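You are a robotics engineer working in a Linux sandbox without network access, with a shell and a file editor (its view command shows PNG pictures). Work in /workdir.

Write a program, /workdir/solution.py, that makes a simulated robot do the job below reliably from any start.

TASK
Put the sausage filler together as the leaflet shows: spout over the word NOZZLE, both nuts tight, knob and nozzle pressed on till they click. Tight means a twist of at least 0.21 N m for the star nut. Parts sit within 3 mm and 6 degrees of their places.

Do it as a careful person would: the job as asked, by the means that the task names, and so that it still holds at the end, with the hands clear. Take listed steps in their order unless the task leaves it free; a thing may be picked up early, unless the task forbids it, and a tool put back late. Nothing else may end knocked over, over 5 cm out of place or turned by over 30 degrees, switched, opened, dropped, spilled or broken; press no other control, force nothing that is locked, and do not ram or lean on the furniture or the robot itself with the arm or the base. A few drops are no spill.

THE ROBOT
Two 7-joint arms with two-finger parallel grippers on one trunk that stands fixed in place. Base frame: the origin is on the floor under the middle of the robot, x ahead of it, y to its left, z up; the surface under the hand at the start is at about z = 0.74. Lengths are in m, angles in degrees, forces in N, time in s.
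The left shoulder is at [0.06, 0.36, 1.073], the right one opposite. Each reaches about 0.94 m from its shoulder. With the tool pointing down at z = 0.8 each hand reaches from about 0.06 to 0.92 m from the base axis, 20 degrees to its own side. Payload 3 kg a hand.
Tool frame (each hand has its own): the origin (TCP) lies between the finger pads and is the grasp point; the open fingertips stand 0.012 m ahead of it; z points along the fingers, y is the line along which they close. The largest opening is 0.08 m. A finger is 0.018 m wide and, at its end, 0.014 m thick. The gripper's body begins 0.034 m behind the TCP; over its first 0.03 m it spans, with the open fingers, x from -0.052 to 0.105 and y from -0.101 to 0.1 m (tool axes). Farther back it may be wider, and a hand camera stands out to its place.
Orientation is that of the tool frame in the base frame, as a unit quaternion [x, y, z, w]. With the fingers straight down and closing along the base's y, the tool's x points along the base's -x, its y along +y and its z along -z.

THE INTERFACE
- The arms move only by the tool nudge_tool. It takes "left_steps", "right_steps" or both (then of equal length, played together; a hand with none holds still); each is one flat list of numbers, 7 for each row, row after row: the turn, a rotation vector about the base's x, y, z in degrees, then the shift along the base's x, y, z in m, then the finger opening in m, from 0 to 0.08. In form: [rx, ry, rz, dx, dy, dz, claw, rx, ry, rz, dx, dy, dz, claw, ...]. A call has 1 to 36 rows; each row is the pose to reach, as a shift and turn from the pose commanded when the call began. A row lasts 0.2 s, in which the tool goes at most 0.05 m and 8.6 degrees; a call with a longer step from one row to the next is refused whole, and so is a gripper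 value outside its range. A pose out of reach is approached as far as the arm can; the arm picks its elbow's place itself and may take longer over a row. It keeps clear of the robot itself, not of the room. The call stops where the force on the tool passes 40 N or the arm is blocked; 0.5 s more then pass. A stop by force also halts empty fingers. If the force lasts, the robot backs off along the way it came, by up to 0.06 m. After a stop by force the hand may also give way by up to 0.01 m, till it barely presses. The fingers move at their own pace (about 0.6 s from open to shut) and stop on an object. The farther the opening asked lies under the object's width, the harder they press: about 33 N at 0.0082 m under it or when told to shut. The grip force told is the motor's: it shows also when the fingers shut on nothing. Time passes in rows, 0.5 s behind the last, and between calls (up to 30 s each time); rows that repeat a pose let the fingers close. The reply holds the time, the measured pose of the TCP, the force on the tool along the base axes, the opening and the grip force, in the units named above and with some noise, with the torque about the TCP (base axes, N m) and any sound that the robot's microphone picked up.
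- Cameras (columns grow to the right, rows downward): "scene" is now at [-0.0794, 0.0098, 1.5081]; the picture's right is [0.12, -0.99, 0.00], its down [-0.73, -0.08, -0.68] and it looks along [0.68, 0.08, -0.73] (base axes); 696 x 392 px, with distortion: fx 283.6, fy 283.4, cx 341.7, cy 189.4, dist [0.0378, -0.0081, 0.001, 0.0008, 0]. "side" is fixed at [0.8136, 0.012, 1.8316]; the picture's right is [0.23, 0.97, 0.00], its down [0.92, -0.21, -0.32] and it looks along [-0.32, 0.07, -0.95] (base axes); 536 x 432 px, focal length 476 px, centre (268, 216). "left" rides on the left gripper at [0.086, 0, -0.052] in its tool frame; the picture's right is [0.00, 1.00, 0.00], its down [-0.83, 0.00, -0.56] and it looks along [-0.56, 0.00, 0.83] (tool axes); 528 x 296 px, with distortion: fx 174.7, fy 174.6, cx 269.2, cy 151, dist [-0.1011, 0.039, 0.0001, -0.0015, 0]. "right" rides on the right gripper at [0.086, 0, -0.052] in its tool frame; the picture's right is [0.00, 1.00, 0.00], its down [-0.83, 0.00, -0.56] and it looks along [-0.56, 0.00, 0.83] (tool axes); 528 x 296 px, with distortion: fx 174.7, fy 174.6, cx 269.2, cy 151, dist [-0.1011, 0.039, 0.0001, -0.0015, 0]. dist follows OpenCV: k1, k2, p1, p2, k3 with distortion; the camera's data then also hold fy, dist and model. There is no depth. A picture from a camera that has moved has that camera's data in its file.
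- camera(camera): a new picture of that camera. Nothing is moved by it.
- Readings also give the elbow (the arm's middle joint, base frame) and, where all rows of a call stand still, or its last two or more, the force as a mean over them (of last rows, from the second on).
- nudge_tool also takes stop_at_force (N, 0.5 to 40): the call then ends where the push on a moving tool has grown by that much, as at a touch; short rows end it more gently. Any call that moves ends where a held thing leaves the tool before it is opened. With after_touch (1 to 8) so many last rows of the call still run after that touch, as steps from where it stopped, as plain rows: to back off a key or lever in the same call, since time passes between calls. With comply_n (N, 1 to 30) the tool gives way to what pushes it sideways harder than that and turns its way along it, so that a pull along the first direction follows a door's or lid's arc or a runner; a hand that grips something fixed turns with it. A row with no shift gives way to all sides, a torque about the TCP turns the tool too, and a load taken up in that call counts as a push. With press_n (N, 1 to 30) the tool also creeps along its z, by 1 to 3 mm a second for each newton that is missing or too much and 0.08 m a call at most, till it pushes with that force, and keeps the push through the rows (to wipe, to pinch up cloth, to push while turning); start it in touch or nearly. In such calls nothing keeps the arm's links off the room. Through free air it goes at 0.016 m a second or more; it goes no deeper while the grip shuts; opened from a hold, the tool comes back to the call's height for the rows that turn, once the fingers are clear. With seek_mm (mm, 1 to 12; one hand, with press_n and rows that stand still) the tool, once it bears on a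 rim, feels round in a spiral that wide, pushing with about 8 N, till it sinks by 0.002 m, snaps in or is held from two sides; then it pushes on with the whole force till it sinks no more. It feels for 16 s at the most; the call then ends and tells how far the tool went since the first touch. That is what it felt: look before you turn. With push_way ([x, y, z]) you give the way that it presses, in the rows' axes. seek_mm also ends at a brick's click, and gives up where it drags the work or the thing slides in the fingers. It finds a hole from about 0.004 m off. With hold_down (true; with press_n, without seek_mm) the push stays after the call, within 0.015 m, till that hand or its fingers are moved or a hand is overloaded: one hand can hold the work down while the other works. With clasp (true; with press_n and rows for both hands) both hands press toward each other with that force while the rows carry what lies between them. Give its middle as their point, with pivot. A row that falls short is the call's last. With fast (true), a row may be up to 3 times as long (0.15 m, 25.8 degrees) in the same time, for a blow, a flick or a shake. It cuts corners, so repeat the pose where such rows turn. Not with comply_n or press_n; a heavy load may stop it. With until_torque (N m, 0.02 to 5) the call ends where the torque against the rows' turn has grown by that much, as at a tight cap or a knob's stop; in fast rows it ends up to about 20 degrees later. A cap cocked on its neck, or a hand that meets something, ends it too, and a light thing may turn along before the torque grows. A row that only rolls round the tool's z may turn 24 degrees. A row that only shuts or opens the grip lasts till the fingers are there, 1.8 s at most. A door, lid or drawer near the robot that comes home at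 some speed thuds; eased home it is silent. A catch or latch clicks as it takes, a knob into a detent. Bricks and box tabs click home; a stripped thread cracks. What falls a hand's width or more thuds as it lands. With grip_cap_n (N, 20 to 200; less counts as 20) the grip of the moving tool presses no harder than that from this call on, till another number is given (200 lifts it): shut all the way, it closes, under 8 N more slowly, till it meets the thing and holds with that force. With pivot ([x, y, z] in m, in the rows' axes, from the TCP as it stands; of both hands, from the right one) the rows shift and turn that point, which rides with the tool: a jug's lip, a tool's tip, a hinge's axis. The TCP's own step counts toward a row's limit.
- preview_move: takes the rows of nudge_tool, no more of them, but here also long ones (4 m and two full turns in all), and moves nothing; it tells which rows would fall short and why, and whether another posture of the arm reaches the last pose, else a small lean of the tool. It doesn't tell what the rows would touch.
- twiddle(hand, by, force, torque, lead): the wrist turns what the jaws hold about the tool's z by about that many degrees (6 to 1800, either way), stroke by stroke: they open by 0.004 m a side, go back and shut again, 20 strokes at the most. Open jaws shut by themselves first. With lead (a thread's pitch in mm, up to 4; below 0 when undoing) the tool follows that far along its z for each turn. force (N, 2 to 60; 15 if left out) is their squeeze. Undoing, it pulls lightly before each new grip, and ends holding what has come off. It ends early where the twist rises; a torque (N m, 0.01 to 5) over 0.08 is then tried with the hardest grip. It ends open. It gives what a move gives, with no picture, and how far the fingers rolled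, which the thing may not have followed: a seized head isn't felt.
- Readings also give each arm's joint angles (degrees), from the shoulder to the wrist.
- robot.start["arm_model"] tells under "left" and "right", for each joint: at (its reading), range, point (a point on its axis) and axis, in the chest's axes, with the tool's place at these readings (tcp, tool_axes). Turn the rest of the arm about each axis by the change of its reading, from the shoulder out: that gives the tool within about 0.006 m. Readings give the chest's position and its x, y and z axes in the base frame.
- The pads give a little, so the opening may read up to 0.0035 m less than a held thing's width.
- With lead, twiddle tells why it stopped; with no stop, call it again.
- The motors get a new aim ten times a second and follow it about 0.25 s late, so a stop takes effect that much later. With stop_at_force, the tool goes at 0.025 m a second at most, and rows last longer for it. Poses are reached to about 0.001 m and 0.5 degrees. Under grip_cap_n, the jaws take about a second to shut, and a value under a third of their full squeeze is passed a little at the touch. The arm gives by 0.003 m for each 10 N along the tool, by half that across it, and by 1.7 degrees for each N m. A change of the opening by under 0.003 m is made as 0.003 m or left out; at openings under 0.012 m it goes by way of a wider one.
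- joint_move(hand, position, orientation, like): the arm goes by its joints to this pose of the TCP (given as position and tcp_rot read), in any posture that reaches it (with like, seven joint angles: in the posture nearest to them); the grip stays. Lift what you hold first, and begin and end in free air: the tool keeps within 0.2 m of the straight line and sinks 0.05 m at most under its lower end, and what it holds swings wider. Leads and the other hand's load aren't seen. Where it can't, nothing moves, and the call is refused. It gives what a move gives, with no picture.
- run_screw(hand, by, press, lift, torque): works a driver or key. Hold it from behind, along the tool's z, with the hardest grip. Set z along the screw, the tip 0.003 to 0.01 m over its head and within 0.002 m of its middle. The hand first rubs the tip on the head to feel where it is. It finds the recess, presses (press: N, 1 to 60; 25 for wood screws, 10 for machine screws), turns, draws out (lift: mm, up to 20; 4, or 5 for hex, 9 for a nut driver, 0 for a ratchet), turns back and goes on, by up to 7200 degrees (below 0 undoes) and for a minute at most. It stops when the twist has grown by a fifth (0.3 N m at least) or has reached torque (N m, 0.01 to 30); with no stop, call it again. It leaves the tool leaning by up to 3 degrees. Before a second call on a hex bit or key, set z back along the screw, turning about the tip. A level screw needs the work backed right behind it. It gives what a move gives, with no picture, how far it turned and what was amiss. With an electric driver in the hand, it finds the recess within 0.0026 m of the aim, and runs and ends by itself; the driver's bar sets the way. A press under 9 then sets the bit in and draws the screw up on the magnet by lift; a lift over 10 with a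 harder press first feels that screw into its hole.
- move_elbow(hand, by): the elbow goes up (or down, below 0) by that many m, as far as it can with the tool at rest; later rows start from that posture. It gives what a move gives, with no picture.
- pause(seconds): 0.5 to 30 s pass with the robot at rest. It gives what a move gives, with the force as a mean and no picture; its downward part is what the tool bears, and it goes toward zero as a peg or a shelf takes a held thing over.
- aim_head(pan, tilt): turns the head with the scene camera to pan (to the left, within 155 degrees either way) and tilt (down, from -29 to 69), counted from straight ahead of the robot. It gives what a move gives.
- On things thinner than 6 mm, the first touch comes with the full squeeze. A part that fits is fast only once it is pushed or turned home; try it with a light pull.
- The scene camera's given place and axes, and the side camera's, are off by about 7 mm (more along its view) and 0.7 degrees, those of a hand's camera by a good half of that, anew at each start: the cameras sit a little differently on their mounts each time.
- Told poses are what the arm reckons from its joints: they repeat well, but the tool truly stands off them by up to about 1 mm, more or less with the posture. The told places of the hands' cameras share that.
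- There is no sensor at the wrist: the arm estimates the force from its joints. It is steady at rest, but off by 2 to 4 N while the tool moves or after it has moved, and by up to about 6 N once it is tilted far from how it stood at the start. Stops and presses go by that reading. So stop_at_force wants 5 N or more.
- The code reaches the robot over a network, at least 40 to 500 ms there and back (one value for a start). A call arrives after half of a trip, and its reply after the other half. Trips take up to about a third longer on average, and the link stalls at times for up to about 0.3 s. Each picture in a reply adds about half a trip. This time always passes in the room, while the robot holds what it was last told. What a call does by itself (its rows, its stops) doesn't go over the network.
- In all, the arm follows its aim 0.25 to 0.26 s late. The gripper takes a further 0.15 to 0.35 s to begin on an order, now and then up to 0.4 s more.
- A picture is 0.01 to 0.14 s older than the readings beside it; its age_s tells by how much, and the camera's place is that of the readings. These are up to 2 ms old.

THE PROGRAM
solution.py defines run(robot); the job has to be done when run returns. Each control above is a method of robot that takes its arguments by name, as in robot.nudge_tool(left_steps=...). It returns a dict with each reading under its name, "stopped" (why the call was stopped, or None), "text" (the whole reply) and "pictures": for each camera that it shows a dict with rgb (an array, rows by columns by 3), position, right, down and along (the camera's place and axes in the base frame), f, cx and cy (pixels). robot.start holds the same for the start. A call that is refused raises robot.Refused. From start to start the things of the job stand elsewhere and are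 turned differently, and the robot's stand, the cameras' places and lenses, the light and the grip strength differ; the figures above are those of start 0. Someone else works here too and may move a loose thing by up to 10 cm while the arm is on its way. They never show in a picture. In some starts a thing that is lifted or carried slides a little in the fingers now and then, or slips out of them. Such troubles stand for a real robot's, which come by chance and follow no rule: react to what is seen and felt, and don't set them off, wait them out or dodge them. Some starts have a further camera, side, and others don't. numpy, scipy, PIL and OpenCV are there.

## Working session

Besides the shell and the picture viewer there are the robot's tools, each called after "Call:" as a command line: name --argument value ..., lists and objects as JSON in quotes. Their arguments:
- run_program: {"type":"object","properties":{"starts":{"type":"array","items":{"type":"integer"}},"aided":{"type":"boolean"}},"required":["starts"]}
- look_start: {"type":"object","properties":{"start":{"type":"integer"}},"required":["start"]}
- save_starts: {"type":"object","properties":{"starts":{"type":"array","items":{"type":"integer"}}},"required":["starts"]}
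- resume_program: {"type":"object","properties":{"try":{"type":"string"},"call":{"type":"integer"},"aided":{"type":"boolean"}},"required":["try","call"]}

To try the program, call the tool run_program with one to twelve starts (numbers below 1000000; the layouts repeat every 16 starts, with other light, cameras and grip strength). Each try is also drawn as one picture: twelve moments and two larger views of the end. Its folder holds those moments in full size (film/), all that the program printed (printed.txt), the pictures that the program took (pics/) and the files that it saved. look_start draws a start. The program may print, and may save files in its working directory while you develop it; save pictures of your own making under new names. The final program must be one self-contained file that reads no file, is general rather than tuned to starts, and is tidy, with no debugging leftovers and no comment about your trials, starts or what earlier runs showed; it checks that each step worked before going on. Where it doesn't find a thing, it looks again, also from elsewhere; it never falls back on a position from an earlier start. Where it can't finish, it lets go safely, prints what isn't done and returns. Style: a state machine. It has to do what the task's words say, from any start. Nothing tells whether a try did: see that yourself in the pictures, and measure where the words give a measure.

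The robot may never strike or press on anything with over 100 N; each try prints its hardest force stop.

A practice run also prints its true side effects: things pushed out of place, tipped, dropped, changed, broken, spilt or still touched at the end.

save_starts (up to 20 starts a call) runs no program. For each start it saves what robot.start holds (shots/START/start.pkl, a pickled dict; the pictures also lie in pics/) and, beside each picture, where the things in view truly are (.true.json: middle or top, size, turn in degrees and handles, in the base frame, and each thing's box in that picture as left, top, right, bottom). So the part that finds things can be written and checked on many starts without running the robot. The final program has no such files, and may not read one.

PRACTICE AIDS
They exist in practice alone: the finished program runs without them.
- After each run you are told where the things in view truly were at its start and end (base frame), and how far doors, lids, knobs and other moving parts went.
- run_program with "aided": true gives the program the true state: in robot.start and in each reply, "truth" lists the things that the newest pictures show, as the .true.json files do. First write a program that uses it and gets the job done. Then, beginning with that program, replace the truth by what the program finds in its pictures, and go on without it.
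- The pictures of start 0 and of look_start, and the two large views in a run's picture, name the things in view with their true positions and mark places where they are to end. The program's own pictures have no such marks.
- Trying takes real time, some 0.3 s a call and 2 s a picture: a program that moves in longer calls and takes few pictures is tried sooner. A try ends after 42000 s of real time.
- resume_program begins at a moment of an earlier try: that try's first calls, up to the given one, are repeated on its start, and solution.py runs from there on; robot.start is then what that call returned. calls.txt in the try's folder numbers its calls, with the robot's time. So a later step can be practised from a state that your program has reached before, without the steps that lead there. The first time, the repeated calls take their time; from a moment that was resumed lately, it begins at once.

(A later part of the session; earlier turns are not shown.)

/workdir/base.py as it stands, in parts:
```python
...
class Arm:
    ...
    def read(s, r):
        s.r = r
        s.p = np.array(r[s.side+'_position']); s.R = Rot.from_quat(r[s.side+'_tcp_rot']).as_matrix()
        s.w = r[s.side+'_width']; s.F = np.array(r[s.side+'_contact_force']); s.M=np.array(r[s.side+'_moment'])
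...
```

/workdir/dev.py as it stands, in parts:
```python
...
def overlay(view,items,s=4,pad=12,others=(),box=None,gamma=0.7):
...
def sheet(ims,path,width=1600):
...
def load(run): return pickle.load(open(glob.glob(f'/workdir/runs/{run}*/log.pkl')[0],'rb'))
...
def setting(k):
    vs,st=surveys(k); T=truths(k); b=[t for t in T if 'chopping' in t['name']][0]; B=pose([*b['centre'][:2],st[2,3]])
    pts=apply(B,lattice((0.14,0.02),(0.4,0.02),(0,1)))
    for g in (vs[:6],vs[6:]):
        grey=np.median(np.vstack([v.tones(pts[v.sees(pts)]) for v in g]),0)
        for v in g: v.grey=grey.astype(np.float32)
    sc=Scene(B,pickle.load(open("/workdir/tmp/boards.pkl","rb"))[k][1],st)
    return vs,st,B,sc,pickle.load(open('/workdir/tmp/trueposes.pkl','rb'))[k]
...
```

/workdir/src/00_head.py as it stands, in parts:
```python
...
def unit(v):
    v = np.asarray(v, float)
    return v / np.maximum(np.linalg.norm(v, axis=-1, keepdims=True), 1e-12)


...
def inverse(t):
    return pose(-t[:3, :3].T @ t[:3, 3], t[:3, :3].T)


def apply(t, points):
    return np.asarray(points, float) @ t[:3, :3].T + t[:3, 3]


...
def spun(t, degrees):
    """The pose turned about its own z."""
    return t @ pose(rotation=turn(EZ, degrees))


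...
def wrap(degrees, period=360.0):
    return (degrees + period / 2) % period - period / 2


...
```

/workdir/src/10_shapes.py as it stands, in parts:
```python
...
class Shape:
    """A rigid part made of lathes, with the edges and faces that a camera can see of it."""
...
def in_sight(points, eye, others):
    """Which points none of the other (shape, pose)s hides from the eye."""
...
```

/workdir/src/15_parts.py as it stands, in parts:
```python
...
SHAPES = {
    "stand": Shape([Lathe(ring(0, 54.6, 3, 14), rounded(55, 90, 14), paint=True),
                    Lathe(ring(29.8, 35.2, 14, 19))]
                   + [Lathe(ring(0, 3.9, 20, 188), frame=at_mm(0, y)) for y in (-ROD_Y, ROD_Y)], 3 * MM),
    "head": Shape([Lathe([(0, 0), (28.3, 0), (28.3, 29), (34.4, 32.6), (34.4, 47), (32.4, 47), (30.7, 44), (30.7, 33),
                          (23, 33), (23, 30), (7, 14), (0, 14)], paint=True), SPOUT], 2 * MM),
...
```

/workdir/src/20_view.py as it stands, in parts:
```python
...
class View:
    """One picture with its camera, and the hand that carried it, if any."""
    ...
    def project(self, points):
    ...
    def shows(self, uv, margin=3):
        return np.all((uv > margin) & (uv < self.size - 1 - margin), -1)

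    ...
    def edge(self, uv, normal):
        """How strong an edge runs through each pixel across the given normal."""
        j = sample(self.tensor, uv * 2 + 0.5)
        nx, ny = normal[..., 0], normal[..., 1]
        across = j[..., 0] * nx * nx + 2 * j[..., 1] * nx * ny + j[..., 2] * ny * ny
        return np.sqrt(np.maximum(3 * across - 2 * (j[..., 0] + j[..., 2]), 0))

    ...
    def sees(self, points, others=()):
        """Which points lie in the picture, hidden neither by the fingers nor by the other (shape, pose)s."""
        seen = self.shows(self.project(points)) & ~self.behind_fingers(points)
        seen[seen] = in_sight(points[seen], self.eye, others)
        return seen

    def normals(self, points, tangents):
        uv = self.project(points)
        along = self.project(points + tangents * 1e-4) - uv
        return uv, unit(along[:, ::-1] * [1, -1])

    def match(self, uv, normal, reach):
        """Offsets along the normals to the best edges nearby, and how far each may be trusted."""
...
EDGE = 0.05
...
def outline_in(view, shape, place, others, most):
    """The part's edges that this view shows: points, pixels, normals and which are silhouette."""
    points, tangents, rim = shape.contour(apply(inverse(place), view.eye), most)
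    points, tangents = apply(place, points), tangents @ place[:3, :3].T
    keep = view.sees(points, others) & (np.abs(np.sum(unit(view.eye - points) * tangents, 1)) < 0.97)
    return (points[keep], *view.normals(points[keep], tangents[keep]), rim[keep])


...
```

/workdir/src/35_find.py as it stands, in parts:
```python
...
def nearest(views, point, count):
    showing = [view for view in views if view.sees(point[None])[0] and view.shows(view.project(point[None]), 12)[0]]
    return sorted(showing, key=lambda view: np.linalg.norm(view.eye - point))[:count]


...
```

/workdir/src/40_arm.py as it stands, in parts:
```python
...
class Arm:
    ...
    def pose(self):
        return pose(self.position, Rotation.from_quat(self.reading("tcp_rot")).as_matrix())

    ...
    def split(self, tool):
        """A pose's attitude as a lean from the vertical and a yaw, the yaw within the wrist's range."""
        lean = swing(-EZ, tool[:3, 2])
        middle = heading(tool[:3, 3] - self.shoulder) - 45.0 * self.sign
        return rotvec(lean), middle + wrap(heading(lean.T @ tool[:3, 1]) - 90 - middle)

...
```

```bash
    SET_DOWN = auto()
    AIM = auto()
    INSERT = auto()
    CHECK = auto()
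    PRESS = auto()
    SCREW = auto()
    RECOVER = auto()
    REVIEW = auto()
    GIVE_UP = auto()
    END = auto()


class Job(Worker):
    """The state machine. Each state is the method of its name and returns the next state."""

    def __init__(self, robot):
        super().__init__(robot)
        self.done = 0
        self.part = self.choice = self.drag_plan = self.helper = None
        self.offered = False
        self.clicks = 0
        self.counts = Counter()

    def run(self):
        state = State.SURVEY
        while state is not State.END:
            try:
                state = getattr(self, state.name.lower())()
            except (Setback, self.rig.robot.Refused) as trouble:
                print(f"{state.name.lower()}: {trouble}")
                state = State.END if state is State.GIVE_UP else State.RECOVER

    @property
    def step(self):
        return STEPS[min(self.done, len(STEPS) - 1)]

    def tally(self, *what):
        """Counts one more of these within the present step, and tells how many there have been."""
        self.counts[(self.done, *what)] += 1
        return self.counts[(self.done, *what)]

    # ------------------------------------------------------------ finding and choosing

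    def survey(self):
        groups = self.sweep(self.glimpse_stand())
        self.scene = self.take_stock(groups, self.calibrate(groups))
        return State.PLAN

    def plan(self):
        if self.done == len(STEPS):
            return State.REVIEW
        if self.tally("rounds") > MOST_ROUNDS:
            return State.GIVE_UP
        scene, self.offered = self.scene, False
        parts = self.parts_in_order()
        for thing in [scene.stand, *parts]:
            if not thing.sure and (thing in (scene.stand, parts[0]) or self.tally("doubts", id(thing)) <= 2):
                self.part = thing
                return State.SEARCH
        if self.done == 0:
            for k, part in list(enumerate(parts))[1:]:
                if part.sure and self.counts[0, "settled", k] < 2:
                    self.tally("settled", k)
                    later = self.best_plan(scene.after(STEPS[:k], parts[:k]), STEPS[k], part)
                    state = None if later and later.room >= AMPLE else self.make_room(STEPS[k], part, later)
                    if state:
                        return state
                    self.tally("settled", k)
        self.part, self.choice = parts[0], self.best_plan(scene, self.step, parts[0])
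        if self.choice:
            return State.PICK
        return self.make_room(self.step, parts[0]) or self.clear_away(parts[0]) or State.GIVE_UP

    def parts_in_order(self):
        """The loose parts, one for each step that is still to come."""
        left = sorted(self.scene.loose, key=lambda thing: 9.0 if thing.pose is None else thing.pose[1, 3])
        parts = []
        for step in STEPS[self.done:]:
            parts.append(next(thing for thing in left if thing.kind == step.kind and thing not in parts))
        return parts

    def best_plan(self, scene, step, part):
        """Straight into the seat where there is room for that, else by way of a better place on the board."""
        planner = Planner(scene, self.arms, part)
        direct = planner.plan(step, True)
        if direct and (direct.room >= AMPLE or self.counts[self.done, "moved", id(part)] >= 2):
            return direct
        return max(filter(None, (direct, planner.plan(step, False))), key=lambda plan: min(plan.room, AMPLE), default=None)

    def make_room(self, step, part, later=None):
        """The state that brings an awkward part to a better place now, or None."""
        planner = Planner(self.scene, self.arms, part)
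        relay = planner.plan(step, False)
        if relay and relay.room > (later.room + MM if later else 0):
            self.part, self.choice = part, relay
            return State.PICK
        self.drag_plan = None if later or part.kind != "nozzle" else planner.drag()
        if self.drag_plan:
            self.part = part
            return State.DRAG
        return None

    def clear_away(self, part):
        """The state that moves the part's nearest neighbour out of the way, or None."""
        near = [thing for thing in self.scene.loose if thing is not part and thing.sure and flat(thing.middle - part.middle) < 0.14]
        for thing in sorted(near, key=lambda thing: flat(thing.middle - part.middle)):
            self.part, self.choice = thing, Planner(self.scene, self.arms, thing).plan(None, False)
            if self.choice:
                return State.PICK
        return None

    def search(self):
        part, mistaken = self.part, []
        if part is self.scene.stand:
            return State.PLAN if self.refind_stand() or self.tally("lost stand") < 3 else State.GIVE_UP
        if self.look_closely(part):
            return State.PLAN
        for _ in range(2):
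            self.look_everywhere(part, mistaken)
            if self.look_closely(part):
                return State.PLAN
            mistaken += [part.pose] * (part.pose is not None)
        part.pose = None
        return State.PLAN if self.tally("lost", id(part)) < 3 else State.GIVE_UP

    # ------------------------------------------------------------ handling loose parts

    def come_over(self, arm, grasp, opening):
        """Brings the hand to just over its pose on the part, looking on the way; False if things have changed."""
        part, views = self.part, []
        for height in (None, HOVER, 0.025):
            tool = part.pose @ grasp
            if height is None:
                self.travel(arm, raised(tool, max(self.scene.loose_top() + 0.03 - tool[2, 3], 0.1)), opening)
            else:
                self.go(arm, raised(tool, height), step=0.02)
            views.append(arm.look())
            if height is None:
                doubts = sum(not thing.sure for thing in self.scene.loose)
                self.notice_changes(views[0], part)
                if sum(not thing.sure for thing in self.scene.loose) > doubts and self.tally("changes") <= 2:
                    return False
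            if not self.follow(part, views[-2:]):
                return False
        return True

    def drag(self):
        arm, tool, shift = self.drag_plan
        part = self.part
        grasp = inverse(part.pose) @ tool
        if not self.come_over(arm, grasp, 0.0):
            return State.PLAN
        part.sure = False
        if self.feel(arm, raised(part.pose @ grasp, -8 * MM)):
            start = arm.pose
            arm.play(arm.path([shifted(start, shift)], 6 * MM), press_n=6.0, push_way=[0.0, 0.0, -1.0])
            part.pose = shifted(part.pose, (arm.position - start[:3, 3]) * (1, 1, 0))
        self.go(arm, raised(arm.pose, HOVER), step=0.015)
        self.counts[self.done, "settled", len(STEPS) - 1] = 0
        return State.PLAN

    def pick(self):
        arm, grasp, part = self.choice.arm, self.choice.grasp, self.part
        part.failed.append((arm, (part.pose @ grasp.pose)[:3, :3]))
        if not self.come_over(arm, grasp.pose, min(grasp.width + PLAY, OPEN)):
            part.failed.pop()
            return State.PLAN
        tool = part.pose @ grasp.pose
        self.go_exactly(arm, raised(tool, 0.025))
        if self.feel(arm, tool, step=2.5 * MM):
            if arm.position[2] > tool[2, 3] + 2 * MM:
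                raise Setback(f"the fingers met something on their way to the {part.kind}")
            self.go(arm, raised(arm.pose, MM))
        arm.grip(0.0)
        if not 0.6 * GRIPS[part.kind].width * MM < arm.opening + 9 * MM * (part.kind == "nozzle") or arm.opening > grasp.width + 6 * MM:
            raise Setback(f"the fingers didn't shut on the {part.kind}")
        self.load = Load(arm, part, held_by(grasp._replace(pose=inverse(part.pose) @ arm.pose)))
        self.go(arm, raised(arm.pose, 0.04), step=0.01)
        if self.see_load(arm.look()) < SEEN:
            raise Setback(f"the {part.kind} doesn't show in the hand")
        part.failed.pop()
        return State.AIM if self.choice.direct else State.SET_DOWN

    def set_down(self):
        load, arm = self.load, self.load.arm
        planner = Planner(self.scene, self.arms, load.part)
        self.tally("moved", id(load.part))
        for height in (HOVER, 0.012):
            tool = planner.put_down(arm, load.held, load.width, planner.spots())[1]
            if tool is None:
                raise Setback(f"there is no place for the {load.part.kind}")
            self.travel(arm, raised(tool, height)) if height == HOVER else self.go(arm, raised(tool, height), step=0.015)
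            self.see_load(arm.look())
        self.feel(arm, raised(tool, -8 * MM), 6)
        self.go(arm, raised(arm.pose, 0.7 * MM))
        load.part.sure = False
        self.let_go()
        return State.PLAN

    # ------------------------------------------------------------ fitting

    def tool_for(self, out):
        """The tool's pose that has the held part this far out of its seat."""
        seat = self.scene.seat(self.step)
        return aligned(self.step.kind, shifted(seat, seat[:3, 2] * out), self.load.held, self.rotation)

    def way_left(self, place):
        """How far a part at this place still has to go in."""
        return (inverse(self.scene.seat(self.step)) @ place)[2, 3]

    def see_seat(self, views):
        """Refines the held part and the seat from the newest view, the seat also from the ones before."""
        scene = self.scene
        self.see_load(views[-1])
        if not self.track_stand(views[-1:]) and len(views) == 1:
            raise Setback("the stand isn't where it was")
        scene.stand.sure = True
        base = scene.base(self.step)
        if base is not scene.stand:
            others = scene.others(base)
            base.pose = fit(base.shape, base.pose, views[-1:], leeway([MM, MM, 0.2 * MM], [0.3, 0.3, 2]), others, (3, 2, 1.5, 1.2))

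    def aim(self):
        step, load, arm = self.step, self.load, self.load.arm
        tool = Planner(self.scene, self.arms, load.part).seating(arm, step, load.held)[1]
        if tool is None or self.tally("aims") % 4 == 0:
            return State.SET_DOWN
        self.rotation = tool[:3, :3]
        over = self.tool_for(step.clear + 0.015)
        if step.kind == "nozzle":
            watch = raised(over, 0.05)
        else:
            rise = max(self.scene.board_top + 0.215 - (over @ load.held)[2, 3], 0)
            aside = over[:3, 1] * np.sign(over[:3, 1] @ (arm.position - over[:3, 3]))
            watch = shifted(over, aside * 0.05 + EZ * rise)
        if not self.helper:
            self.travel(arm, watch)
        views = [arm.look()]
        self.see_seat(views)
        if step.kind == "nozzle":
            self.brace()
            self.go_exactly(arm, watch)
            views.append(arm.look())
            self.see_seat(views)
        else:
            self.go(arm, raised(self.tool_for(step.clear + 0.015), rise), step=0.025)
        for out in dict.fromkeys((step.clear + 0.01, step.clear + 4 * MM)):
            self.go_exactly(arm, self.tool_for(out))
            views.append(arm.look())
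            self.see_seat(views)
        return State.INSERT

    def brace(self):
        """Has the free hand hold the filler down by its knob, so that it doesn't slide off."""
        if not self.helper:
            busy = self.load.arm if self.load else self.choice.arm
            knob = next(thing for thing in self.scene.fitted if thing.kind == "knob")
            bearing = Planner(self.scene, [self.other(busy)], knob, [busy]).bearing(STEPS[-2])
            if bearing:
                self.helper, tool, opening = bearing
                self.travel(self.helper, raised(tool, 0.02), opening, [busy])
                self.feel(self.helper, raised(tool, -5 * MM))
                self.helper.push(BRACE, -EZ, hold_down=True)

    def unbrace(self):
        if self.helper:
            helper, self.helper = self.helper, None
            self.go(helper, raised(helper.pose, 0.04), step=0.015)
            self.park(helper, [self.other(helper)])

    def insert(self):
        step, load, arm = self.step, self.load, self.load.arm
        way = -self.scene.seat(step)[:3, 2]
        self.offered, self.clicks = True, self.rig.clicks
        self.go_exactly(arm, self.tool_for(step.clear + 3 * MM))
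        if step.clear > step.mouth:
            self.feel(arm, self.tool_for(step.mouth + 3 * MM), step=3 * MM)
        self.feel(arm, self.tool_for(step.short - 4 * MM))
        if self.way_left(load.pose) > max(step.mouth - 2.5 * MM, step.short + 3 * MM):
            arm.push(max(step.push, 8), way, seek_mm=4)
            self.mind_load()
            if self.way_left(load.pose) > step.mouth - 2.5 * MM - max(step.push, 8) * 0.3 * MM:
                self.go(arm, shifted(arm.pose, -way * (step.clear - step.mouth + 0.015)), step=5 * MM)
                return State.AIM
            if not step.push:
                self.feel(arm, shifted(arm.pose, way * max(self.way_left(load.pose) - step.short + 4 * MM, MM)))
        for _ in range(4 if step.push else 0):
            before = arm.position
            arm.push(step.push, way)
            self.mind_load()
            if (arm.position - before) @ way < 1.5 * MM or self.rig.clicks > self.clicks:
                break
        if step.kind == "nut":
            self.twiddle(arm, 360)
        else:
            self.see_load(arm.look())
        if step.kind == "ring":
            self.go(arm, raised(arm.pose, MM))
        self.let_go(-arm.pose[:3, 2])
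        return State.CHECK

    def check(self):
        """Sees where the part came to rest: in its seat, on its way in, or elsewhere."""
        step, part, scene = self.step, self.part, self.scene
        arm = self.choice.arm
        views = [arm.look()]
        self.unbrace()
        seat = scene.seat(step)
        for hand, tool in Planner(scene, [arm]).viewpoints(apply(seat, EZ * part.shape.high[2]))[:1]:
            self.travel(hand, tool, OPEN)
            views.append(hand.look())
        self.track_stand(views)
        seat, others = scene.seat(step), scene.others(part)
        spins = range(0, 72, 9) if step.kind == "nut" else [0]
        guess = max((spun(shifted(seat, seat[:3, 2] * out), spin) for out in np.arange(0, step.clear + 2 * MM, 2 * MM) for spin in spins),
                    key=lambda place: agreement(part.shape, place, views, others))
        place = fit(part.shape, guess, views, leeway([MM, MM, 2 * MM], [2, 2, 4], seat[:3, :3]), others, (3, 2, 1.5, 1.2))
        off = inverse(seat) @ place
        if merit(part.kind, place, views, others) < SEEN:
            part.sure = False
            return State.PLAN
        part.pose = place
        if step.kind == "head" and abs(heading(off[:3, 0])) > 4:
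            return State.PLAN
        if step.kind == "nut":
            return State.SCREW
        silent = step.kind in ("knob", "nozzle") and self.rig.clicks == self.clicks
        if off[2, 3] > HOME or angle(off[:3, 2], EZ) > 4 or silent:
            presses = self.tally("presses")
            if presses <= 2:
                return State.PRESS
            if off[2, 3] > 3 * MM or angle(off[:3, 2], EZ) > 6:
                return State.GIVE_UP
        part.pose = spun(seat, heading(off[:3, 0]))
        return self.advance()

    def advance(self):
        self.scene.loose.remove(self.part)
        self.scene.fitted.append(self.part)
        self.done += 1
        return State.PLAN

    def press(self):
        """Presses the part home with the fingertips."""
        step, scene = self.step, self.scene
        bearing = Planner(scene, self.arms, self.part).bearing(step)
        if bearing is None:
            return State.CHECK
        arm, tool, opening = bearing
        self.choice = self.choice._replace(arm=arm)
        way = -scene.seat(step)[:3, 2]
        self.travel(arm, shifted(tool, -way * 0.015), opening)
        if step.kind == "nozzle":
            self.brace()
        self.feel(arm, shifted(tool, way * 0.01))
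        for _ in range(4):
            before = arm.position
            arm.push(min(step.push + 6, 30), way)
            if (arm.position - before) @ way < 1.5 * MM:
                break
        self.go(arm, shifted(arm.pose, -way * 0.015), raised(shifted(arm.pose, -way * 0.015), 0.04), step=0.01)
        return State.CHECK

    # ------------------------------------------------------------ the nuts

    def twiddle(self, arm, degrees):
        """Turns the nut between the fingers; tells whether it got tight."""
        reply = self.rig.call("twiddle", hand=arm.side, by=float(degrees), lead=math.copysign(PITCH, degrees), torque=NUT_TORQUE)
        arm.claw = arm.opening
        return "torque" in (reply["stopped"] or "")

    def nut_gap(self, arm, nut):
        """How far the nut's foot stands over the bar."""
        scene, view = self.scene, arm.look()
        others = scene.others(nut)
        guess = search(nut.shape, [spun(nut.pose, spin) for spin in range(0, 72, 6)], [view],
                       lattice((0, 1), (0, 1), (3 * MM, 0.5 * MM)), others)[0]
        nut.pose = fit(nut.shape, guess, [view], leeway([0.4 * MM, 0.4 * MM, 2 * MM], [0.3, 0.3, 5]), others, (2, 1.5, 1.2))
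        if merit("nut", nut.pose, [view], others) < SEEN:
            raise Setback("the nut doesn't show on its rod")
        return self.way_left(nut.pose)

    def run_down(self, nut, gap):
        """Screws the nut down till it stands this far over the bar, or with no gap till it is tight."""
        arm, tool = min(((arm, raised(pose(nut.pose[:3, 3], self.scene.stand.pose[:3, :3] @ attitude()), 23 * MM)) for arm in self.arms),
                        key=lambda found: found[0].awkwardness(found[1]) + (found[0] is not self.choice.arm))
        self.travel(arm, raised(tool, 0.04), 0.047)
        self.nut_gap(arm, nut)
        tool = pose(nut.pose[:3, 3] + EZ * 23 * MM, tool[:3, :3])
        self.go_exactly(arm, raised(tool, 0.02))
        self.feel(arm, tool, step=3 * MM)
        tight = False
        for _ in range(12):
            left = self.nut_gap(arm, nut)
            if tight or (gap and left < gap + 0.4 * MM):
                break
            degrees = np.clip((left - gap) / MM / PITCH * 360, 90, 720) if gap else 720
            tight = self.twiddle(arm, degrees)
            nut.pose = pose([*nut.pose[:2, 3], arm.position[2] - 23 * MM], nut.pose[:3, :3])
        self.go(arm, raised(arm.pose, 0.04), step=0.015)
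        if left > 3 * MM or not (gap or tight):
            raise Setback("the nut doesn't run down")

    def screw(self):
        """The first nut stops short of the bar, which it would tilt; then both are tightened by turns."""
        first = next((thing for thing in self.scene.fitted if thing.kind == "nut"), None)
        if first is None:
            self.run_down(self.part, 0.8 * MM)
        else:
            for nut in (self.part, first, self.part):
                self.run_down(nut, 0)
        return self.advance()

    # ------------------------------------------------------------ trouble and the end

    def recover(self):
        if self.tally("setbacks") > 10:
            return State.GIVE_UP
        if self.scene is None:
            return State.SURVEY
        if self.load and not self.load.lost and not self.offered and self.tally("kept") % 3:
            self.go(self.load.arm, raised(self.load.arm.pose, 0.03), step=0.01)
            self.unbrace()
            return State.SET_DOWN
        self.come_clear()
        if self.offered:
            return State.CHECK
        if self.part:
            self.part.sure = False
        return State.PLAN

    def come_clear(self):
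        """Opens the hand that is at work and lifts it."""
        if self.load:
            self.let_go()
        elif self.choice:
            arm = self.choice.arm
            arm.grip(max(arm.claw, arm.opening + 0.012))
            self.feel(arm, raised(arm.pose, 0.045), 15, 5 * MM)
        self.unbrace()

    def review(self):
        for arm in self.arms:
            self.park(arm)
        print("The sausage filler is put together.")
        return State.END

    def give_up(self):
        print("Not done: " + ", ".join(step.name for step in STEPS[self.done:]) + ".")
        if self.load and not self.load.lost and not self.offered:
            self.set_down()
        self.come_clear()
        for arm in self.arms:
            self.park(arm)
        return State.END


def run(robot):
    Job(robot).run()
E
cat > devlog.py <<'E'

# ---- development logging
import pickle, traceback, time as _time, sys as _sys
np.set_printoptions(precision=4, suppress=True, linewidth=170)
LOG=[]; LOGF=open('log.txt','w'); JOB=[None]
def note(*a):
    print(*a,file=LOGF); LOGF.flush()
def mm(v): return np.round(np.asarray(v)*1e3,1)
def show(p): return 'None' if p is None else f"{mm(p[:3,3])} ax{np.round(p[:3,2],3)} yaw{heading(p[:3,0]):.1f}"
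_call=Rig.call
def _logged(self,tool,**kw):
    r=_call(self,tool,**kw)
    self.n=getattr(self,'n',0)+1
    if r.get('truth'): self.truth=r['truth']
    side='left' if ('left_steps' in kw or kw.get('hand')=='left' or kw.get('camera')=='left') else 'right'
    if tool=='camera':
        c=kw['camera']; arm=getattr(self,c,None); j=JOB[0]
        things=[(t.kind,None if t.pose is None else t.pose.copy(),w) for w,g in (('fix',j.scene.fixtures),('fit',j.scene.fitted),('loose',j.scene.loose)) for t in g] if j and j.scene else []
        if LOG: LOG[-1].setdefault('after',things)
        LOG.append(dict(n=self.n,side=c,pic=r['pictures'][c],tool=arm and arm.pose,opening=arm and arm.opening,mount=arm and arm.mount,grey=arm and arm.grey,truth=r.get('truth'),things=things,held=j and j.load and (j.load.part.kind,j.load.held.copy())))
        note(f'#{self.n} camera {c} [{len(LOG)-1}]')
    else:
        std=('time','left_','right_','chest','head pan','left joints','right joints','truth')
        extra=' | '.join(l for l in r['text'].split('\n') if not l.startswith(std+('stops so far',))).replace('; the commanded pose now lies on the row\'s line, as far along as the tool got','').replace('the force on the tool changed by as much as was asked','TOUCH')
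        o=' '.join(f'{k}={np.round(v,2)}' for k,v in kw.items() if not k.endswith('steps') and k not in('hand','push_way'))
        note(f"#{self.n} t{r.get('time'):.0f} {tool[:3]} {side[0]} {o or ''} p{mm(r.get(side+'_position'))} F{r.get(side+'_contact_force')} w{r.get(side+'_width')} {extra[:300]}")
    return r
Rig.call=_logged
NAMES={'head':'outlet head','ring':'sealing ring','barrel':'filler barrel','plunger':'plunger','bar':'cross bar','bush':'guide bush','nut':'star nut','knob':'plunger knob','nozzle':'filling nozzle','stand':'filler stand'}
def terr(j,t):
    T=[x for x in getattr(j.rig,'truth',[]) if x['name']==NAMES.get(t.kind)]
    if not T or t.pose is None: return ''
    x=min(T,key=lambda x:np.linalg.norm(np.array(x['centre'])-t.middle)); return f"err{np.round((t.middle-x['centre'])*1e3)} tilt{t.tilt:.0f}/{x['tilt']}"
def _wrap(cls,name,after):
    f=getattr(cls,name)
    def g(self,*a,**k):
        r=f(self,*a,**k); after(self,r,*a); return r
    setattr(cls,name,g)
def _state(name):
    f=getattr(Job,name)
    def g(self):
        if name not in ('plan',): note(f'== {name.upper()} step{self.done} {self.part.kind if self.part else ""}'+(f' {self.choice.arm.side} direct={self.choice.direct} cost{self.choice.cost:.1f} room{self.choice.room*1e3:.0f} lean{angle((self.part.pose@self.choice.grasp.pose)[:3,2],-EZ):.0f} w{self.choice.grasp.width*1e3:.0f}' if name=='pick' else ''))
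        if name=='plan':
            SNAP[self.rig.n]=snap(self)
            note(f'== PLAN step{self.done} after call {self.rig.n}')
        try: return f(self)
        except (Setback,self.rig.robot.Refused) as e: note('!! SETBACK',e); raise
    setattr(Job,name,g)
SNAP={}
def snap(j):
    s=j.scene; return dict(done=j.done,board=s.board,arms=[(a.mount,a.grey,a.offset,a.claw) for a in j.arms],things=[(t.kind,None if t.pose is None else t.pose.copy(),w,t.sure) for w,g in (('fix',s.fixtures),('fit',s.fitted),('loose',s.loose)) for t in g])
for _s in State:
    if _s is not State.END: _state(_s.name.lower())
SCORES=[]
def _spy(name):
    f=globals()[name]
    def g(*a,**k):
        r=f(*a,**k); SCORES.append((name[0],r)); return r
    globals()[name]=g
_spy('merit'); _spy('agreement')
def last(c): return next((round(float(v),2) for n,v in SCORES[::-1] if n==c),None)
_wrap(Worker,'follow',lambda j,r,p,v: note('  follow',p.kind,last('m'),show(p.pose),terr(j,p)))
_wrap(Worker,'look_closely',lambda j,r,p: note('  closely',p.kind,r,last('m'),show(p.pose),terr(j,p)))
_wrap(Worker,'see_load',lambda j,r,v: note(f'  load {r:.2f}',show(j.load.held),terr(j,j.load.part)))
_wrap(Worker,'track_stand',lambda j,r,v: note('  stand',r,last('a'),show(j.scene.stand.pose),terr(j,j.scene.stand)))
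_wrap(Worker,'notice_changes',lambda j,r,v,p: [note('  doubt',t.kind,terr(j,t)) for t in j.scene.loose if not t.sure])
_wrap(Worker,'take_stock',lambda j,r,*a: [note('  stock',t.kind,t.sure,show(t.pose)) for t in r.fitted+r.fixtures+r.loose])
_wrap(Job,'see_seat',lambda j,r,v: note('  base',show(j.scene.base(j.step).pose)))
_wrap(Job,'way_left',lambda j,r,p: note(f'  left {r*1e3:.1f}',mm((inverse(j.scene.seat(j.step))@p)[:2,3])))
_wrap(Job,'check',lambda j,r: note('  check',r.name,last('m'),show(j.part.pose),terr(j,j.part)))
RESUME=None
def run(robot):
    j=JOB[0]=Job(robot); j.rig.n=0
    if RESUME:
        R=RESUME; g={w:[] for w in('fix','fit','loose')}
        for k,p,w,s in R['things']: t=Thing(k,None if p is None else np.array(p)); t.sure=s; g[w].append(t)
        sc=Scene(np.array(R['board']),g['fix'][0].pose,g['fit'][0].pose); sc.fixtures,sc.fitted,sc.loose,sc.stand=g['fix'],g['fit'],g['loose'],g['fit'][0]
        for a,(m,gr,o,c) in zip(j.arms,R['arms']): a.mount,a.grey,a.offset,a.claw=np.array(m),np.array(gr),np.array(o),c
        j.done=R['done']
        def sv(): j.scene=sc; return State.PLAN
        j.survey=sv
    try: j.run()
    except Exception: note(traceback.format_exc()); print(traceback.format_exc()[-600:])
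    finally: pickle.dump(LOG,open('log.pkl','wb')); pickle.dump(SNAP,open('snap.pkl','wb'))
E
cat > build.sh <<'E'
#!/bin/bash
# build.sh [run_folder call] : library + logging (+ resume state) -> solution.py
cd /workdir; cat src/[0-9]*.py devlog.py > solution.py
if [ -n "$2" ]; then python3 - "$1" "$2" >> solution.py <<'P'
import pickle,sys,glob,numpy as np
S=pickle.load(open(glob.glob(f'/workdir/runs/{sys.argv[1]}*/snap.pkl')[0],'rb'))[int(sys.argv[2])]
def c(x):
    if isinstance(x,np.ndarray): return x.tolist()
    if isinstance(x,(list,tuple)): return [c(y) for y in x]
    if isinstance(x,dict): return {k:c(v) for k,v in x.items()}
    return x.item() if isinstance(x,np.generic) else x
print('RESUME=',c(S))
P
fi
python3 -c "import ast;ast.parse(open('solution.py').read())"
E
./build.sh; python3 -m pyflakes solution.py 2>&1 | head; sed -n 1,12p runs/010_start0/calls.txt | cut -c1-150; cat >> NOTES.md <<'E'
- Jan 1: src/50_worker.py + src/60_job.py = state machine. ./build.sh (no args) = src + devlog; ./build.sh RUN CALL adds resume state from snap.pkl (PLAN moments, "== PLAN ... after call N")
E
```

```text
python3.13: No module named pyflakes
1 3.3 s nudge_tool
2 6.2 s nudge_tool
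3 8.7 s nudge_tool
4 9.0 s camera
5 11.6 s nudge_tool
6 11.8 s camera
7 16.7 s nudge_tool
8 16.9 s camera
9 19.5 s nudge_tool
10 19.8 s camera
11 22.6 s nudge_tool
12 22.8 s camera
```

Call:
run_program --starts '[0]' --aided true

```text
start 0: the program ran to its end; ended at 561 s after 234 calls; force stops 1, the hardest at 50 N; side effects: none; picture: runs/013_start0/film.png
truly, at the start (base frame, m): outlet head middle [0.599, 0.25, 0.775], turned -90.0 degrees; sealing ring middle [0.445, 0.25, 0.762], turned -90.0 degrees; filler barrel middle [0.562, 0.452, 0.804], turned 8.0 degrees; plunger middle [0.673, 0.441, 0.835], turned -85.0 degrees; cross bar middle [0.62, -0.25, 0.772], turned -90.0 degrees; guide bush middle [0.455, 0.078, 0.762], turned 57.0 degrees; star nut middle [0.598, -0.121, 0.763], turned -30.0 degrees; star nut middle [0.471, -0.075, 0.763], turned -2.0 degrees; plunger knob middle [0.614, -0.391, 0.767], turned 55.0 degrees; filling nozzle middle [0.445, -0.245, 0.763], turned -27.0 degrees; filler stand middle [0.595, 0.03, 0.846], turned -90.0 degrees; grey chopping board middle [0.535, 0.03, 0.753], turned -90.0 degrees; leaflet middle [0.839, -0.001, 0.873], turned -87.0 degrees
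truly, at the end (base frame, m): outlet head middle [0.623, 0.054, 0.795], turned 129.0 degrees; sealing ring middle [0.445, 0.25, 0.762], turned -90.0 degrees; filler barrel middle [0.562, 0.452, 0.804], turned 8.0 degrees; plunger middle [0.673, 0.441, 0.835], turned -85.0 degrees; cross bar middle [0.62, -0.25, 0.772], turned -90.0 degrees; guide bush middle [0.455, 0.078, 0.762], turned 57.0 degrees; star nut middle [0.598, -0.121, 0.763], turned -30.0 degrees; star nut middle [0.471, -0.075, 0.763], turned -2.0 degrees; plunger knob middle [0.614, -0.391, 0.767], turned 55.0 degrees; filling nozzle middle [0.447, -0.243, 0.763], turned 44.0 degrees; pepper pot middle [0.505, -0.655, 0.773], turned -90.0 degrees; salt pot middle [0.505, -0.735, 0.773], turned -90.0 degrees
insert: the left hand didn't get there: stopped in row 4 (left hand): the force on the tool passed its limit at 50 N (the readings are from after the stop); the commanded pose is now the measured one
Not done: outlet head, sealing ring, barrel, plunger, cross bar, guide bush, right star nut, left star nut, knob, nozzle.
```

```bash
cd /workdir; grep -v camera runs/013_start0/log.txt | cut -c1-220 | sed -n '17,95p'
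```

```text
#28 t48 nud r  p[ 479.2  -88.1 1028.6] F[1.0, 0.3, 1.1] w0.0799 
  stock stand True [595.3  28.8 751.8] ax[0. 0. 1.] yaw0.0
  stock leaflet True [840.7  -2.8 741.6] ax[ 0.001 -0.001  1.   ] yaw3.1
  stock bar rests True [ 620.4 -251.1  751.8] ax[ 0. -0.  1.] yaw0.0
  stock ring rests True [445.2 249.4 751.8] ax[ 0. -0.  1.] yaw-0.0
  stock holder False [ 445.3 -171.8  753. ] ax[0. 0. 1.] yaw3.5
  stock bar True [ 620.4 -251.1  764.4] ax[ 0. -0.  1.] yaw0.0
  stock ring True [445.2 249.4 759.3] ax[-0.  0.  1.] yaw6.8
  stock head True [610.1 249.3 750.1] ax[-0.  0.  1.] yaw-1.1
  stock barrel True [562.4 451.4 749.6] ax[-0. -0.  1.] yaw-0.7
  stock plunger True [673.2 440.1 751.5] ax[-0.  0.  1.] yaw0.3
  stock nozzle False [ 408.1 -227.2  765.9] ax[ 0.888 -0.454 -0.07 ] yaw-41.6
  stock knob True [ 613.9 -391.9  752.5] ax[-0.  0.  1.] yaw3.7
  stock bush True [455.3  77.4 749.4] ax[-0.  0.  1.] yaw0.1
  stock nut True [ 598.2 -122.2  750.8] ax[0. 0. 1.] yaw23.5
  stock nut True [471.2 -75.8 750.1] ax[ 0. -0.  1.] yaw52.2
== PLAN step0 after call 29
== SEARCH step0 nozzle
#30 t67 nud r  p[ 431.6 -254.   877. ] F[-0.3, -1.4, 1.4] w0.0799 
#32 t70 nud r  p[ 475.  -227.6  873.3] F[0.1, -0.9, 1.7] w0.0799 
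#34 t74 nud r  p[ 446.3 -260.8  877.1] F[0.4, -1.8, -0.7] w0.0799 
  closely nozzle True 0.44 [ 407.6 -227.2  765.8] ax[ 0.887 -0.456 -0.075] yaw-71.4 err[ 0. -2. -0.] tilt94/95
== PLAN step0 after call 35
== PICK step0 head left direct=True cost5.4 room29 lean0 w5
#36 t83 nud r  p[ 349.4 -499.  1100.3] F[0.2, -0.7, 0.3] w0.0799 
#37 t89 nud l  p[642.5 249.3 948.4] F[1.3, 0.4, 0.3] w0.0244 
  follow head 0.35 [610.1 248.9 750. ] ax[-0.  0.  1.] yaw-0.6 err[ 1. -1. -2.] tilt0/90
#39 t92 nud l  p[641.7 247.8 857.7] F[1.0, -1.0, -1.9] w0.0244 
  follow head 0.25 [609.9 248.8 749.7] ax[-0.  0.  1.] yaw-0.7 err[ 0. -1. -2.] tilt0/90
#41 t93 nud l  p[641.4 248.4 821.8] F[-0.1, 0.8, -1.0] w0.0244 
  follow head 0.23 [609.9 248.8 749.7] ax[-0.  0.  1.] yaw-0.7 err[ 0. -1. -2.] tilt0/90
== PLAN step0 after call 42
== SEARCH step0 head
#43 t98 nud l  p[584.6 256.9 877.1] F[1.9, -1.4, -1.9] w0.0799 
#45 t101 nud l  p[633.2 249.1 872.5] F[-0.3, -1.5, -0.9] w0.0799 
#47 t106 nud l  p[597.9 265.2 876.9] F[1.0, -1.4, -0.9] w0.0799 
  closely head True 0.34 [610.3 249.4 750.6] ax[ 0. -0.  1.] yaw89.3 err[ 11. -11.  -1.] tilt0/90
== PLAN step0 after call 48
== PICK step0 head left direct=True cost5.2 room41 lean0 w5
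#49 t112 nud l  p[610.2 281.8 948. ] F[1.1, -1.7, -0.7] w0.0241 
  follow head 0.35 [610.6 249.6 750.5] ax[ 0. -0.  1.] yaw88.9 err[ 11. -11.  -1.] tilt0/90
#51 t114 nud l  p[609.8 282.3 858.5] F[1.5, -0.1, -1.3] w0.0241 
  follow head 0.3 [611.  249.7 749.9] ax[ 0. -0.  1.] yaw87.9 err[ 12. -11.  -2.] tilt0/90
#53 t116 nud l  p[611.3 282.5 822.2] F[1.6, -0.1, -1.1] w0.0241 
  follow head 0.27 [611.2 249.6 749.9] ax[ 0. -0.  1.] yaw88.0 err[ 12. -11.  -2.] tilt0/90
#55 t117 nud l  p[611.5 282.2 823.5] F[1.8, -0.4, -1.3] w0.0241 
#56 t118 nud l  p[611.6 282.3 822.3] F[1.9, -0.4, -1.5] w0.0241 
#57 t122 nud l stop_at_force=7.0 p[610.6 282.3 797.9] F[1.2, -0.1, -0.7] w0.0241 
#58 t123 nud l  p[610.7 282.3 797.9] F[1.4, -0.1, -1.1] w0.005 
#59 t125 nud l  p[610.9 282.6 837.7] F[2.1, -0.8, -4.3] w0.005 
  load 0.40 [ -0.7 -32.1  48.1] ax[-0.001 -0.004 -1.   ] yaw90.0 err[ 12. -12.  -2.] tilt0/90
== AIM step0 head
#61 t131 nud l  p[ 576.9   29.5 1015.1] F[0.7, 0.1, -3.3] w0.005 
  load 0.43 [ -0.4 -32.   48.1] ax[-0.004 -0.008 -1.   ] yaw90.1 err[-10. -11.  -2.] tilt0/90
  stand True 0.56 [595.3  28.7 751.7] ax[0. 0. 1.] yaw-0.3 err[ 0. -1.  1.] tilt0/0
  base [595.3  28.7 751.7] ax[0. 0. 1.] yaw-0.3
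#63 t133 nud l  p[ 626.6   29.1 1013.1] F[1.0, 1.3, -3.0] w0.005 
#64 t136 nud l  p[627.1  26.9 838.7] F[0.6, -4.4, -1.1] w0.0046 
#65 t137 nud l  p[626.5  27.3 837.9] F[3.2, -8.8, -1.4] w0.0046 
  load 0.16 [ 12.6 -32.1  45.6] ax[-0.108 -0.006 -0.994] yaw90.1 err[ -9. -18. -23.] tilt6/18
  stand True 0.46 [595.6  30.2 751.7] ax[0. 0. 1.] yaw0.1 err[1. 0. 1.] tilt0/0
  base [595.6  30.2 751.7] ax[0. 0. 1.] yaw0.1
#67 t139 nud l  p[626.1  25.1 829.5] F[1.3, -4.7, -0.4] w0.0046 
#68 t140 nud l  p[627.3  24.6 829.7] F[1.1, -1.1, -1.8] w0.0046 
  load 0.24 [ 24.3 -32.4  48. ] ax[-0.4    0.001 -0.917] yaw89.3 err[-12. -19. -27.] tilt17/20
  stand True 0.46 [595.   30.2 751.5] ax[-0.  0.  1.] yaw0.0 err[0. 0. 1.] tilt0/0
  base [595.   30.2 751.5] ax[-0.  0.  1.] yaw0.0
== INSERT step0 head
#70 t142 nud l  p[627.2  30.4 841.9] F[0.2, 1.9, -2.5] w0.0046 stopped in row 4 (left hand): the force on the tool passed its limit at 50 N (the readings are from after the stop); the commanded pose is now the measured o
!! SETBACK the left hand didn't get there: stopped in row 4 (left hand): the force on the tool passed its limit at 50 N (the readings are from after the stop); the commanded pose is now the measured one
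== RECOVER step0 head
#71 t145 nud l  p[628.9  30.3 843. ] F[1.7, -0.5, -0.2] w0.0185 
#72 t148 nud l stop_at_force=12 p[628.8  30.1 887.3] F[2.7, -0.9, -0.2] w0.0185 
== CHECK step0 head
#74 t152 nud l  p[571.3  69.9 982.1] F[0.7, -0.3, -2.0] w0.0799 
  stand True 0.3 [612.5  43.8 751.5] ax[-0.  0.  1.] yaw12.0 err[-2. -2.  1.] tilt0/0
  check PLAN 0.2 [594.1  38.5 789.9] ax[ 0.035 -0.079  0.996] yaw-0.7 err[-39. -17.  19.] tilt5/88
== PLAN step0 after call 75
== SEARCH step0 head
```

```bash
cd /workdir; cat >> dev.py <<'E'
def V(e): return View(e['pic'],e['mount'],e['opening'],e.get('grey') if e.get('grey') is not None else (0,0,0))
def things_of(e,after=True): return [(k,p) for k,p,w in (e.get('after') if after and e.get('after') else e['things']) if p is not None]
E
cat > see.py <<'E'
# see.py run size kind|all idx...  -> tmp/see.png   (kind with '-' prefix: no overlay)
exec(open('/workdir/dev.py').read())
L=load(sys.argv[1]); size=int(sys.argv[2]); kind=sys.argv[3]; ims=[]; bare=kind[0]=='-'; kind=kind.lstrip('-')
for i in map(int,sys.argv[4:]):
    e=L[i]; v=V(e); T=things_of(e); it=[(SHAPES[k],p) for k,p in T if (kind=='all' and k!='leaflet') or k in kind.split(',')]; oth=[(SHAPES[k],p) for k,p in T if not(kind=='all' or k in kind.split(','))]
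    if bare:
        uv=np.vstack([v.project(apply(p,s.cloud)) for s,p in it]); uv=uv[v.shows(uv)]; b=np.r_[np.maximum(uv.min(0)-15,0),np.minimum(uv.max(0)+15,v.size)].astype(int) if kind!='all' else np.r_[0,0,v.size]
        ims.append(overlay(v,[],s=size,box=b))
    else: ims.append(overlay(v,it,s=size,others=oth,box=np.r_[0,0,v.size] if kind=='all' else None))
sheet(ims,'/workdir/tmp/see.png')
E
grep -n "camera" runs/013_start0/log.txt | sed -n 14,28p | tr '\n' ' '; python3 see.py 013 380 head 16 17 18 19 20 21 22 23
```

```text
49:#31 camera right [13] 51:#33 camera right [14] 53:#35 camera right [15] 59:#38 camera left [16] 62:#40 camera left [17] 65:#42 camera left [18] 70:#44 camera left [19] 72:#46 camera left [20] 74:#48 camera left [21] 79:#50 camera left [22] 82:#52 camera left [23] 85:#54 camera left [24] 92:#60 camera left [25] 96:#62 camera left [26] 103:#66 camera left [27] 
```

View /workdir/tmp/see.png

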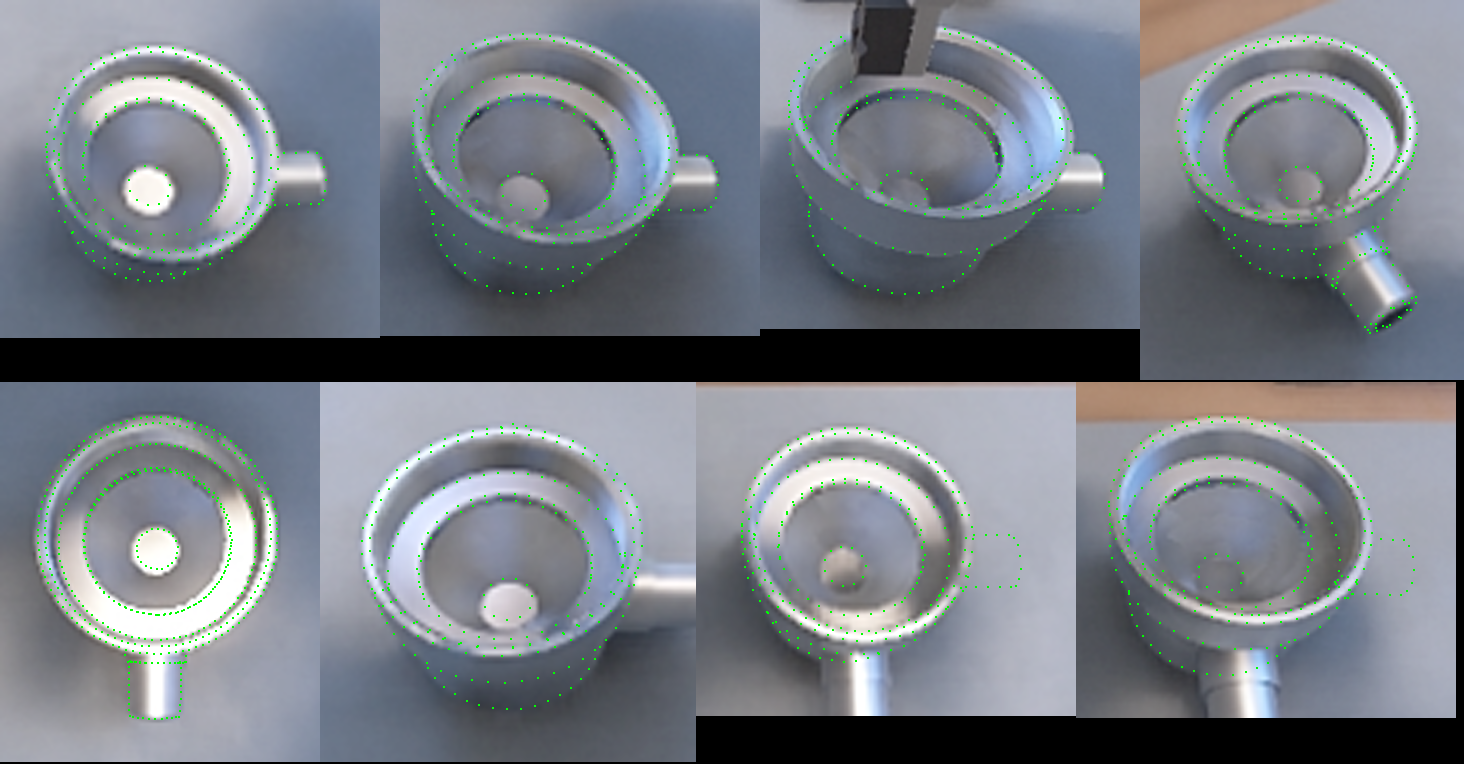

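```bash
cd /workdir; cat > t23.py <<'E'
exec(open('/workdir/dev.py').read())
L=load('013'); sh=SHAPES['head']; sp=SHAPES['spout']
def ev(place,views,oth):
    tot=cnt=0; 
    for v in views:
        P,uv,n,rim=outline_in(v,sp,place,[*oth,(sh,place)],80)
        keep=np.hypot(*apply(inverse(place),P)[:,:2].T)>0.038 if len(P) else []
        if len(P) and keep.any():
            m,t=v.match(uv[keep],n[keep],1.5); tot+=np.sum(np.sqrt(t)*np.exp(-0.5*(m/0.8)**2)); cnt+=keep.sum()
    return tot,cnt
def tex(place,views,oth):
    # edge energy on the spout's own surface beyond the body
    pts=sp.skin[(sp.skin[:,0]<-0.04)]; tot=cnt=0
    P=apply(place,pts[:,:3]); N=pts[:,3:]@place[:3,:3].T
    for v in views:
        k=(np.sum(N*unit(v.eye-P),1)>0.1)&v.sees(P,[*oth,(sh,place)])
        # background must not be the head
        ray=unit(P-v.eye); k&=in_sight(P+ray*0.09,v.eye,[(body,place)])
        if k.any():
            uv,n=v.normals(P[k],np.tile(place[:3,0],(k.sum(),1))); s=v.edge(uv,n); tot+=np.sum(s/(s+EDGE)); cnt+=k.sum()
    return tot,cnt
body=Shape([sh.lathes[0]],0.004)
def rep(name,place,views,oth=()):
    o=name; Y=np.arange(0,360,6)
    for f,c in ((ev,25),(tex,15)):
        s=np.array([(lambda t,n:t/(n+c*len(views)))(*f(spun(place,y),views,oth)) for y in Y]); near=np.abs(wrap(Y))<15
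        o+=f" | {wrap(Y[s.argmax()]):4.0f} {s[near].max():.2f}/{s[np.abs(wrap(Y))>30].max():.2f}"
    print(o)
p=pose([0.6101,0.2490,0.7505])
for idx in ([16],[17],[18],[19],[20],[21],[22],[23],[24],[19,20,21],[16,17,18]): rep(str(idx),p,[V(L[i]) for i in idx])
for k in range(0,16,2):
    vs,st,B,sc,TP=setting(k); p=[q for kk,q,_ in TP if kk=='head'][0]; rep(f'lay{k}',p,nearest(vs,p[:3,3],5),[(SHAPES[kk],q) for kk,q,_ in TP if kk!='head'])
E
python3 t23.py
```

```text
[16] |    0 0.13/0.08 |    0 0.42/0.04
[17] |    0 0.09/0.06 |    0 0.32/0.07
[18] | -144 0.05/0.06 |    0 0.32/0.09
[19] |    0 0.15/0.07 |    0 0.32/0.19
[20] |    0 0.11/0.09 |    0 0.35/0.07
[21] |    0 0.09/0.08 |    0 0.39/0.19
[22] |    0 0.19/0.06 |    0 0.31/0.18
[23] |    0 0.18/0.08 |    0 0.30/0.12
[24] |    0 0.16/0.05 |    0 0.26/0.10
[19, 20, 21] |    0 0.12/0.07 |    0 0.35/0.09
[16, 17, 18] |    0 0.09/0.05 |    0 0.35/0.06
lay0 |    0 0.18/0.06 |    6 0.37/0.02
lay2 |    0 0.16/0.07 |    0 0.39/0.01
lay4 |    0 0.17/0.06 |    6 0.37/0.03
lay6 |    0 0.13/0.06 |    6 0.37/0.02
lay8 |    0 0.14/0.06 |    6 0.37/0.03
lay10 |    0 0.17/0.06 |    6 0.37/0.01
lay12 |    0 0.17/0.06 |    0 0.38/0.02
lay14 |    0 0.15/0.09 |    6 0.35/0.06
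```

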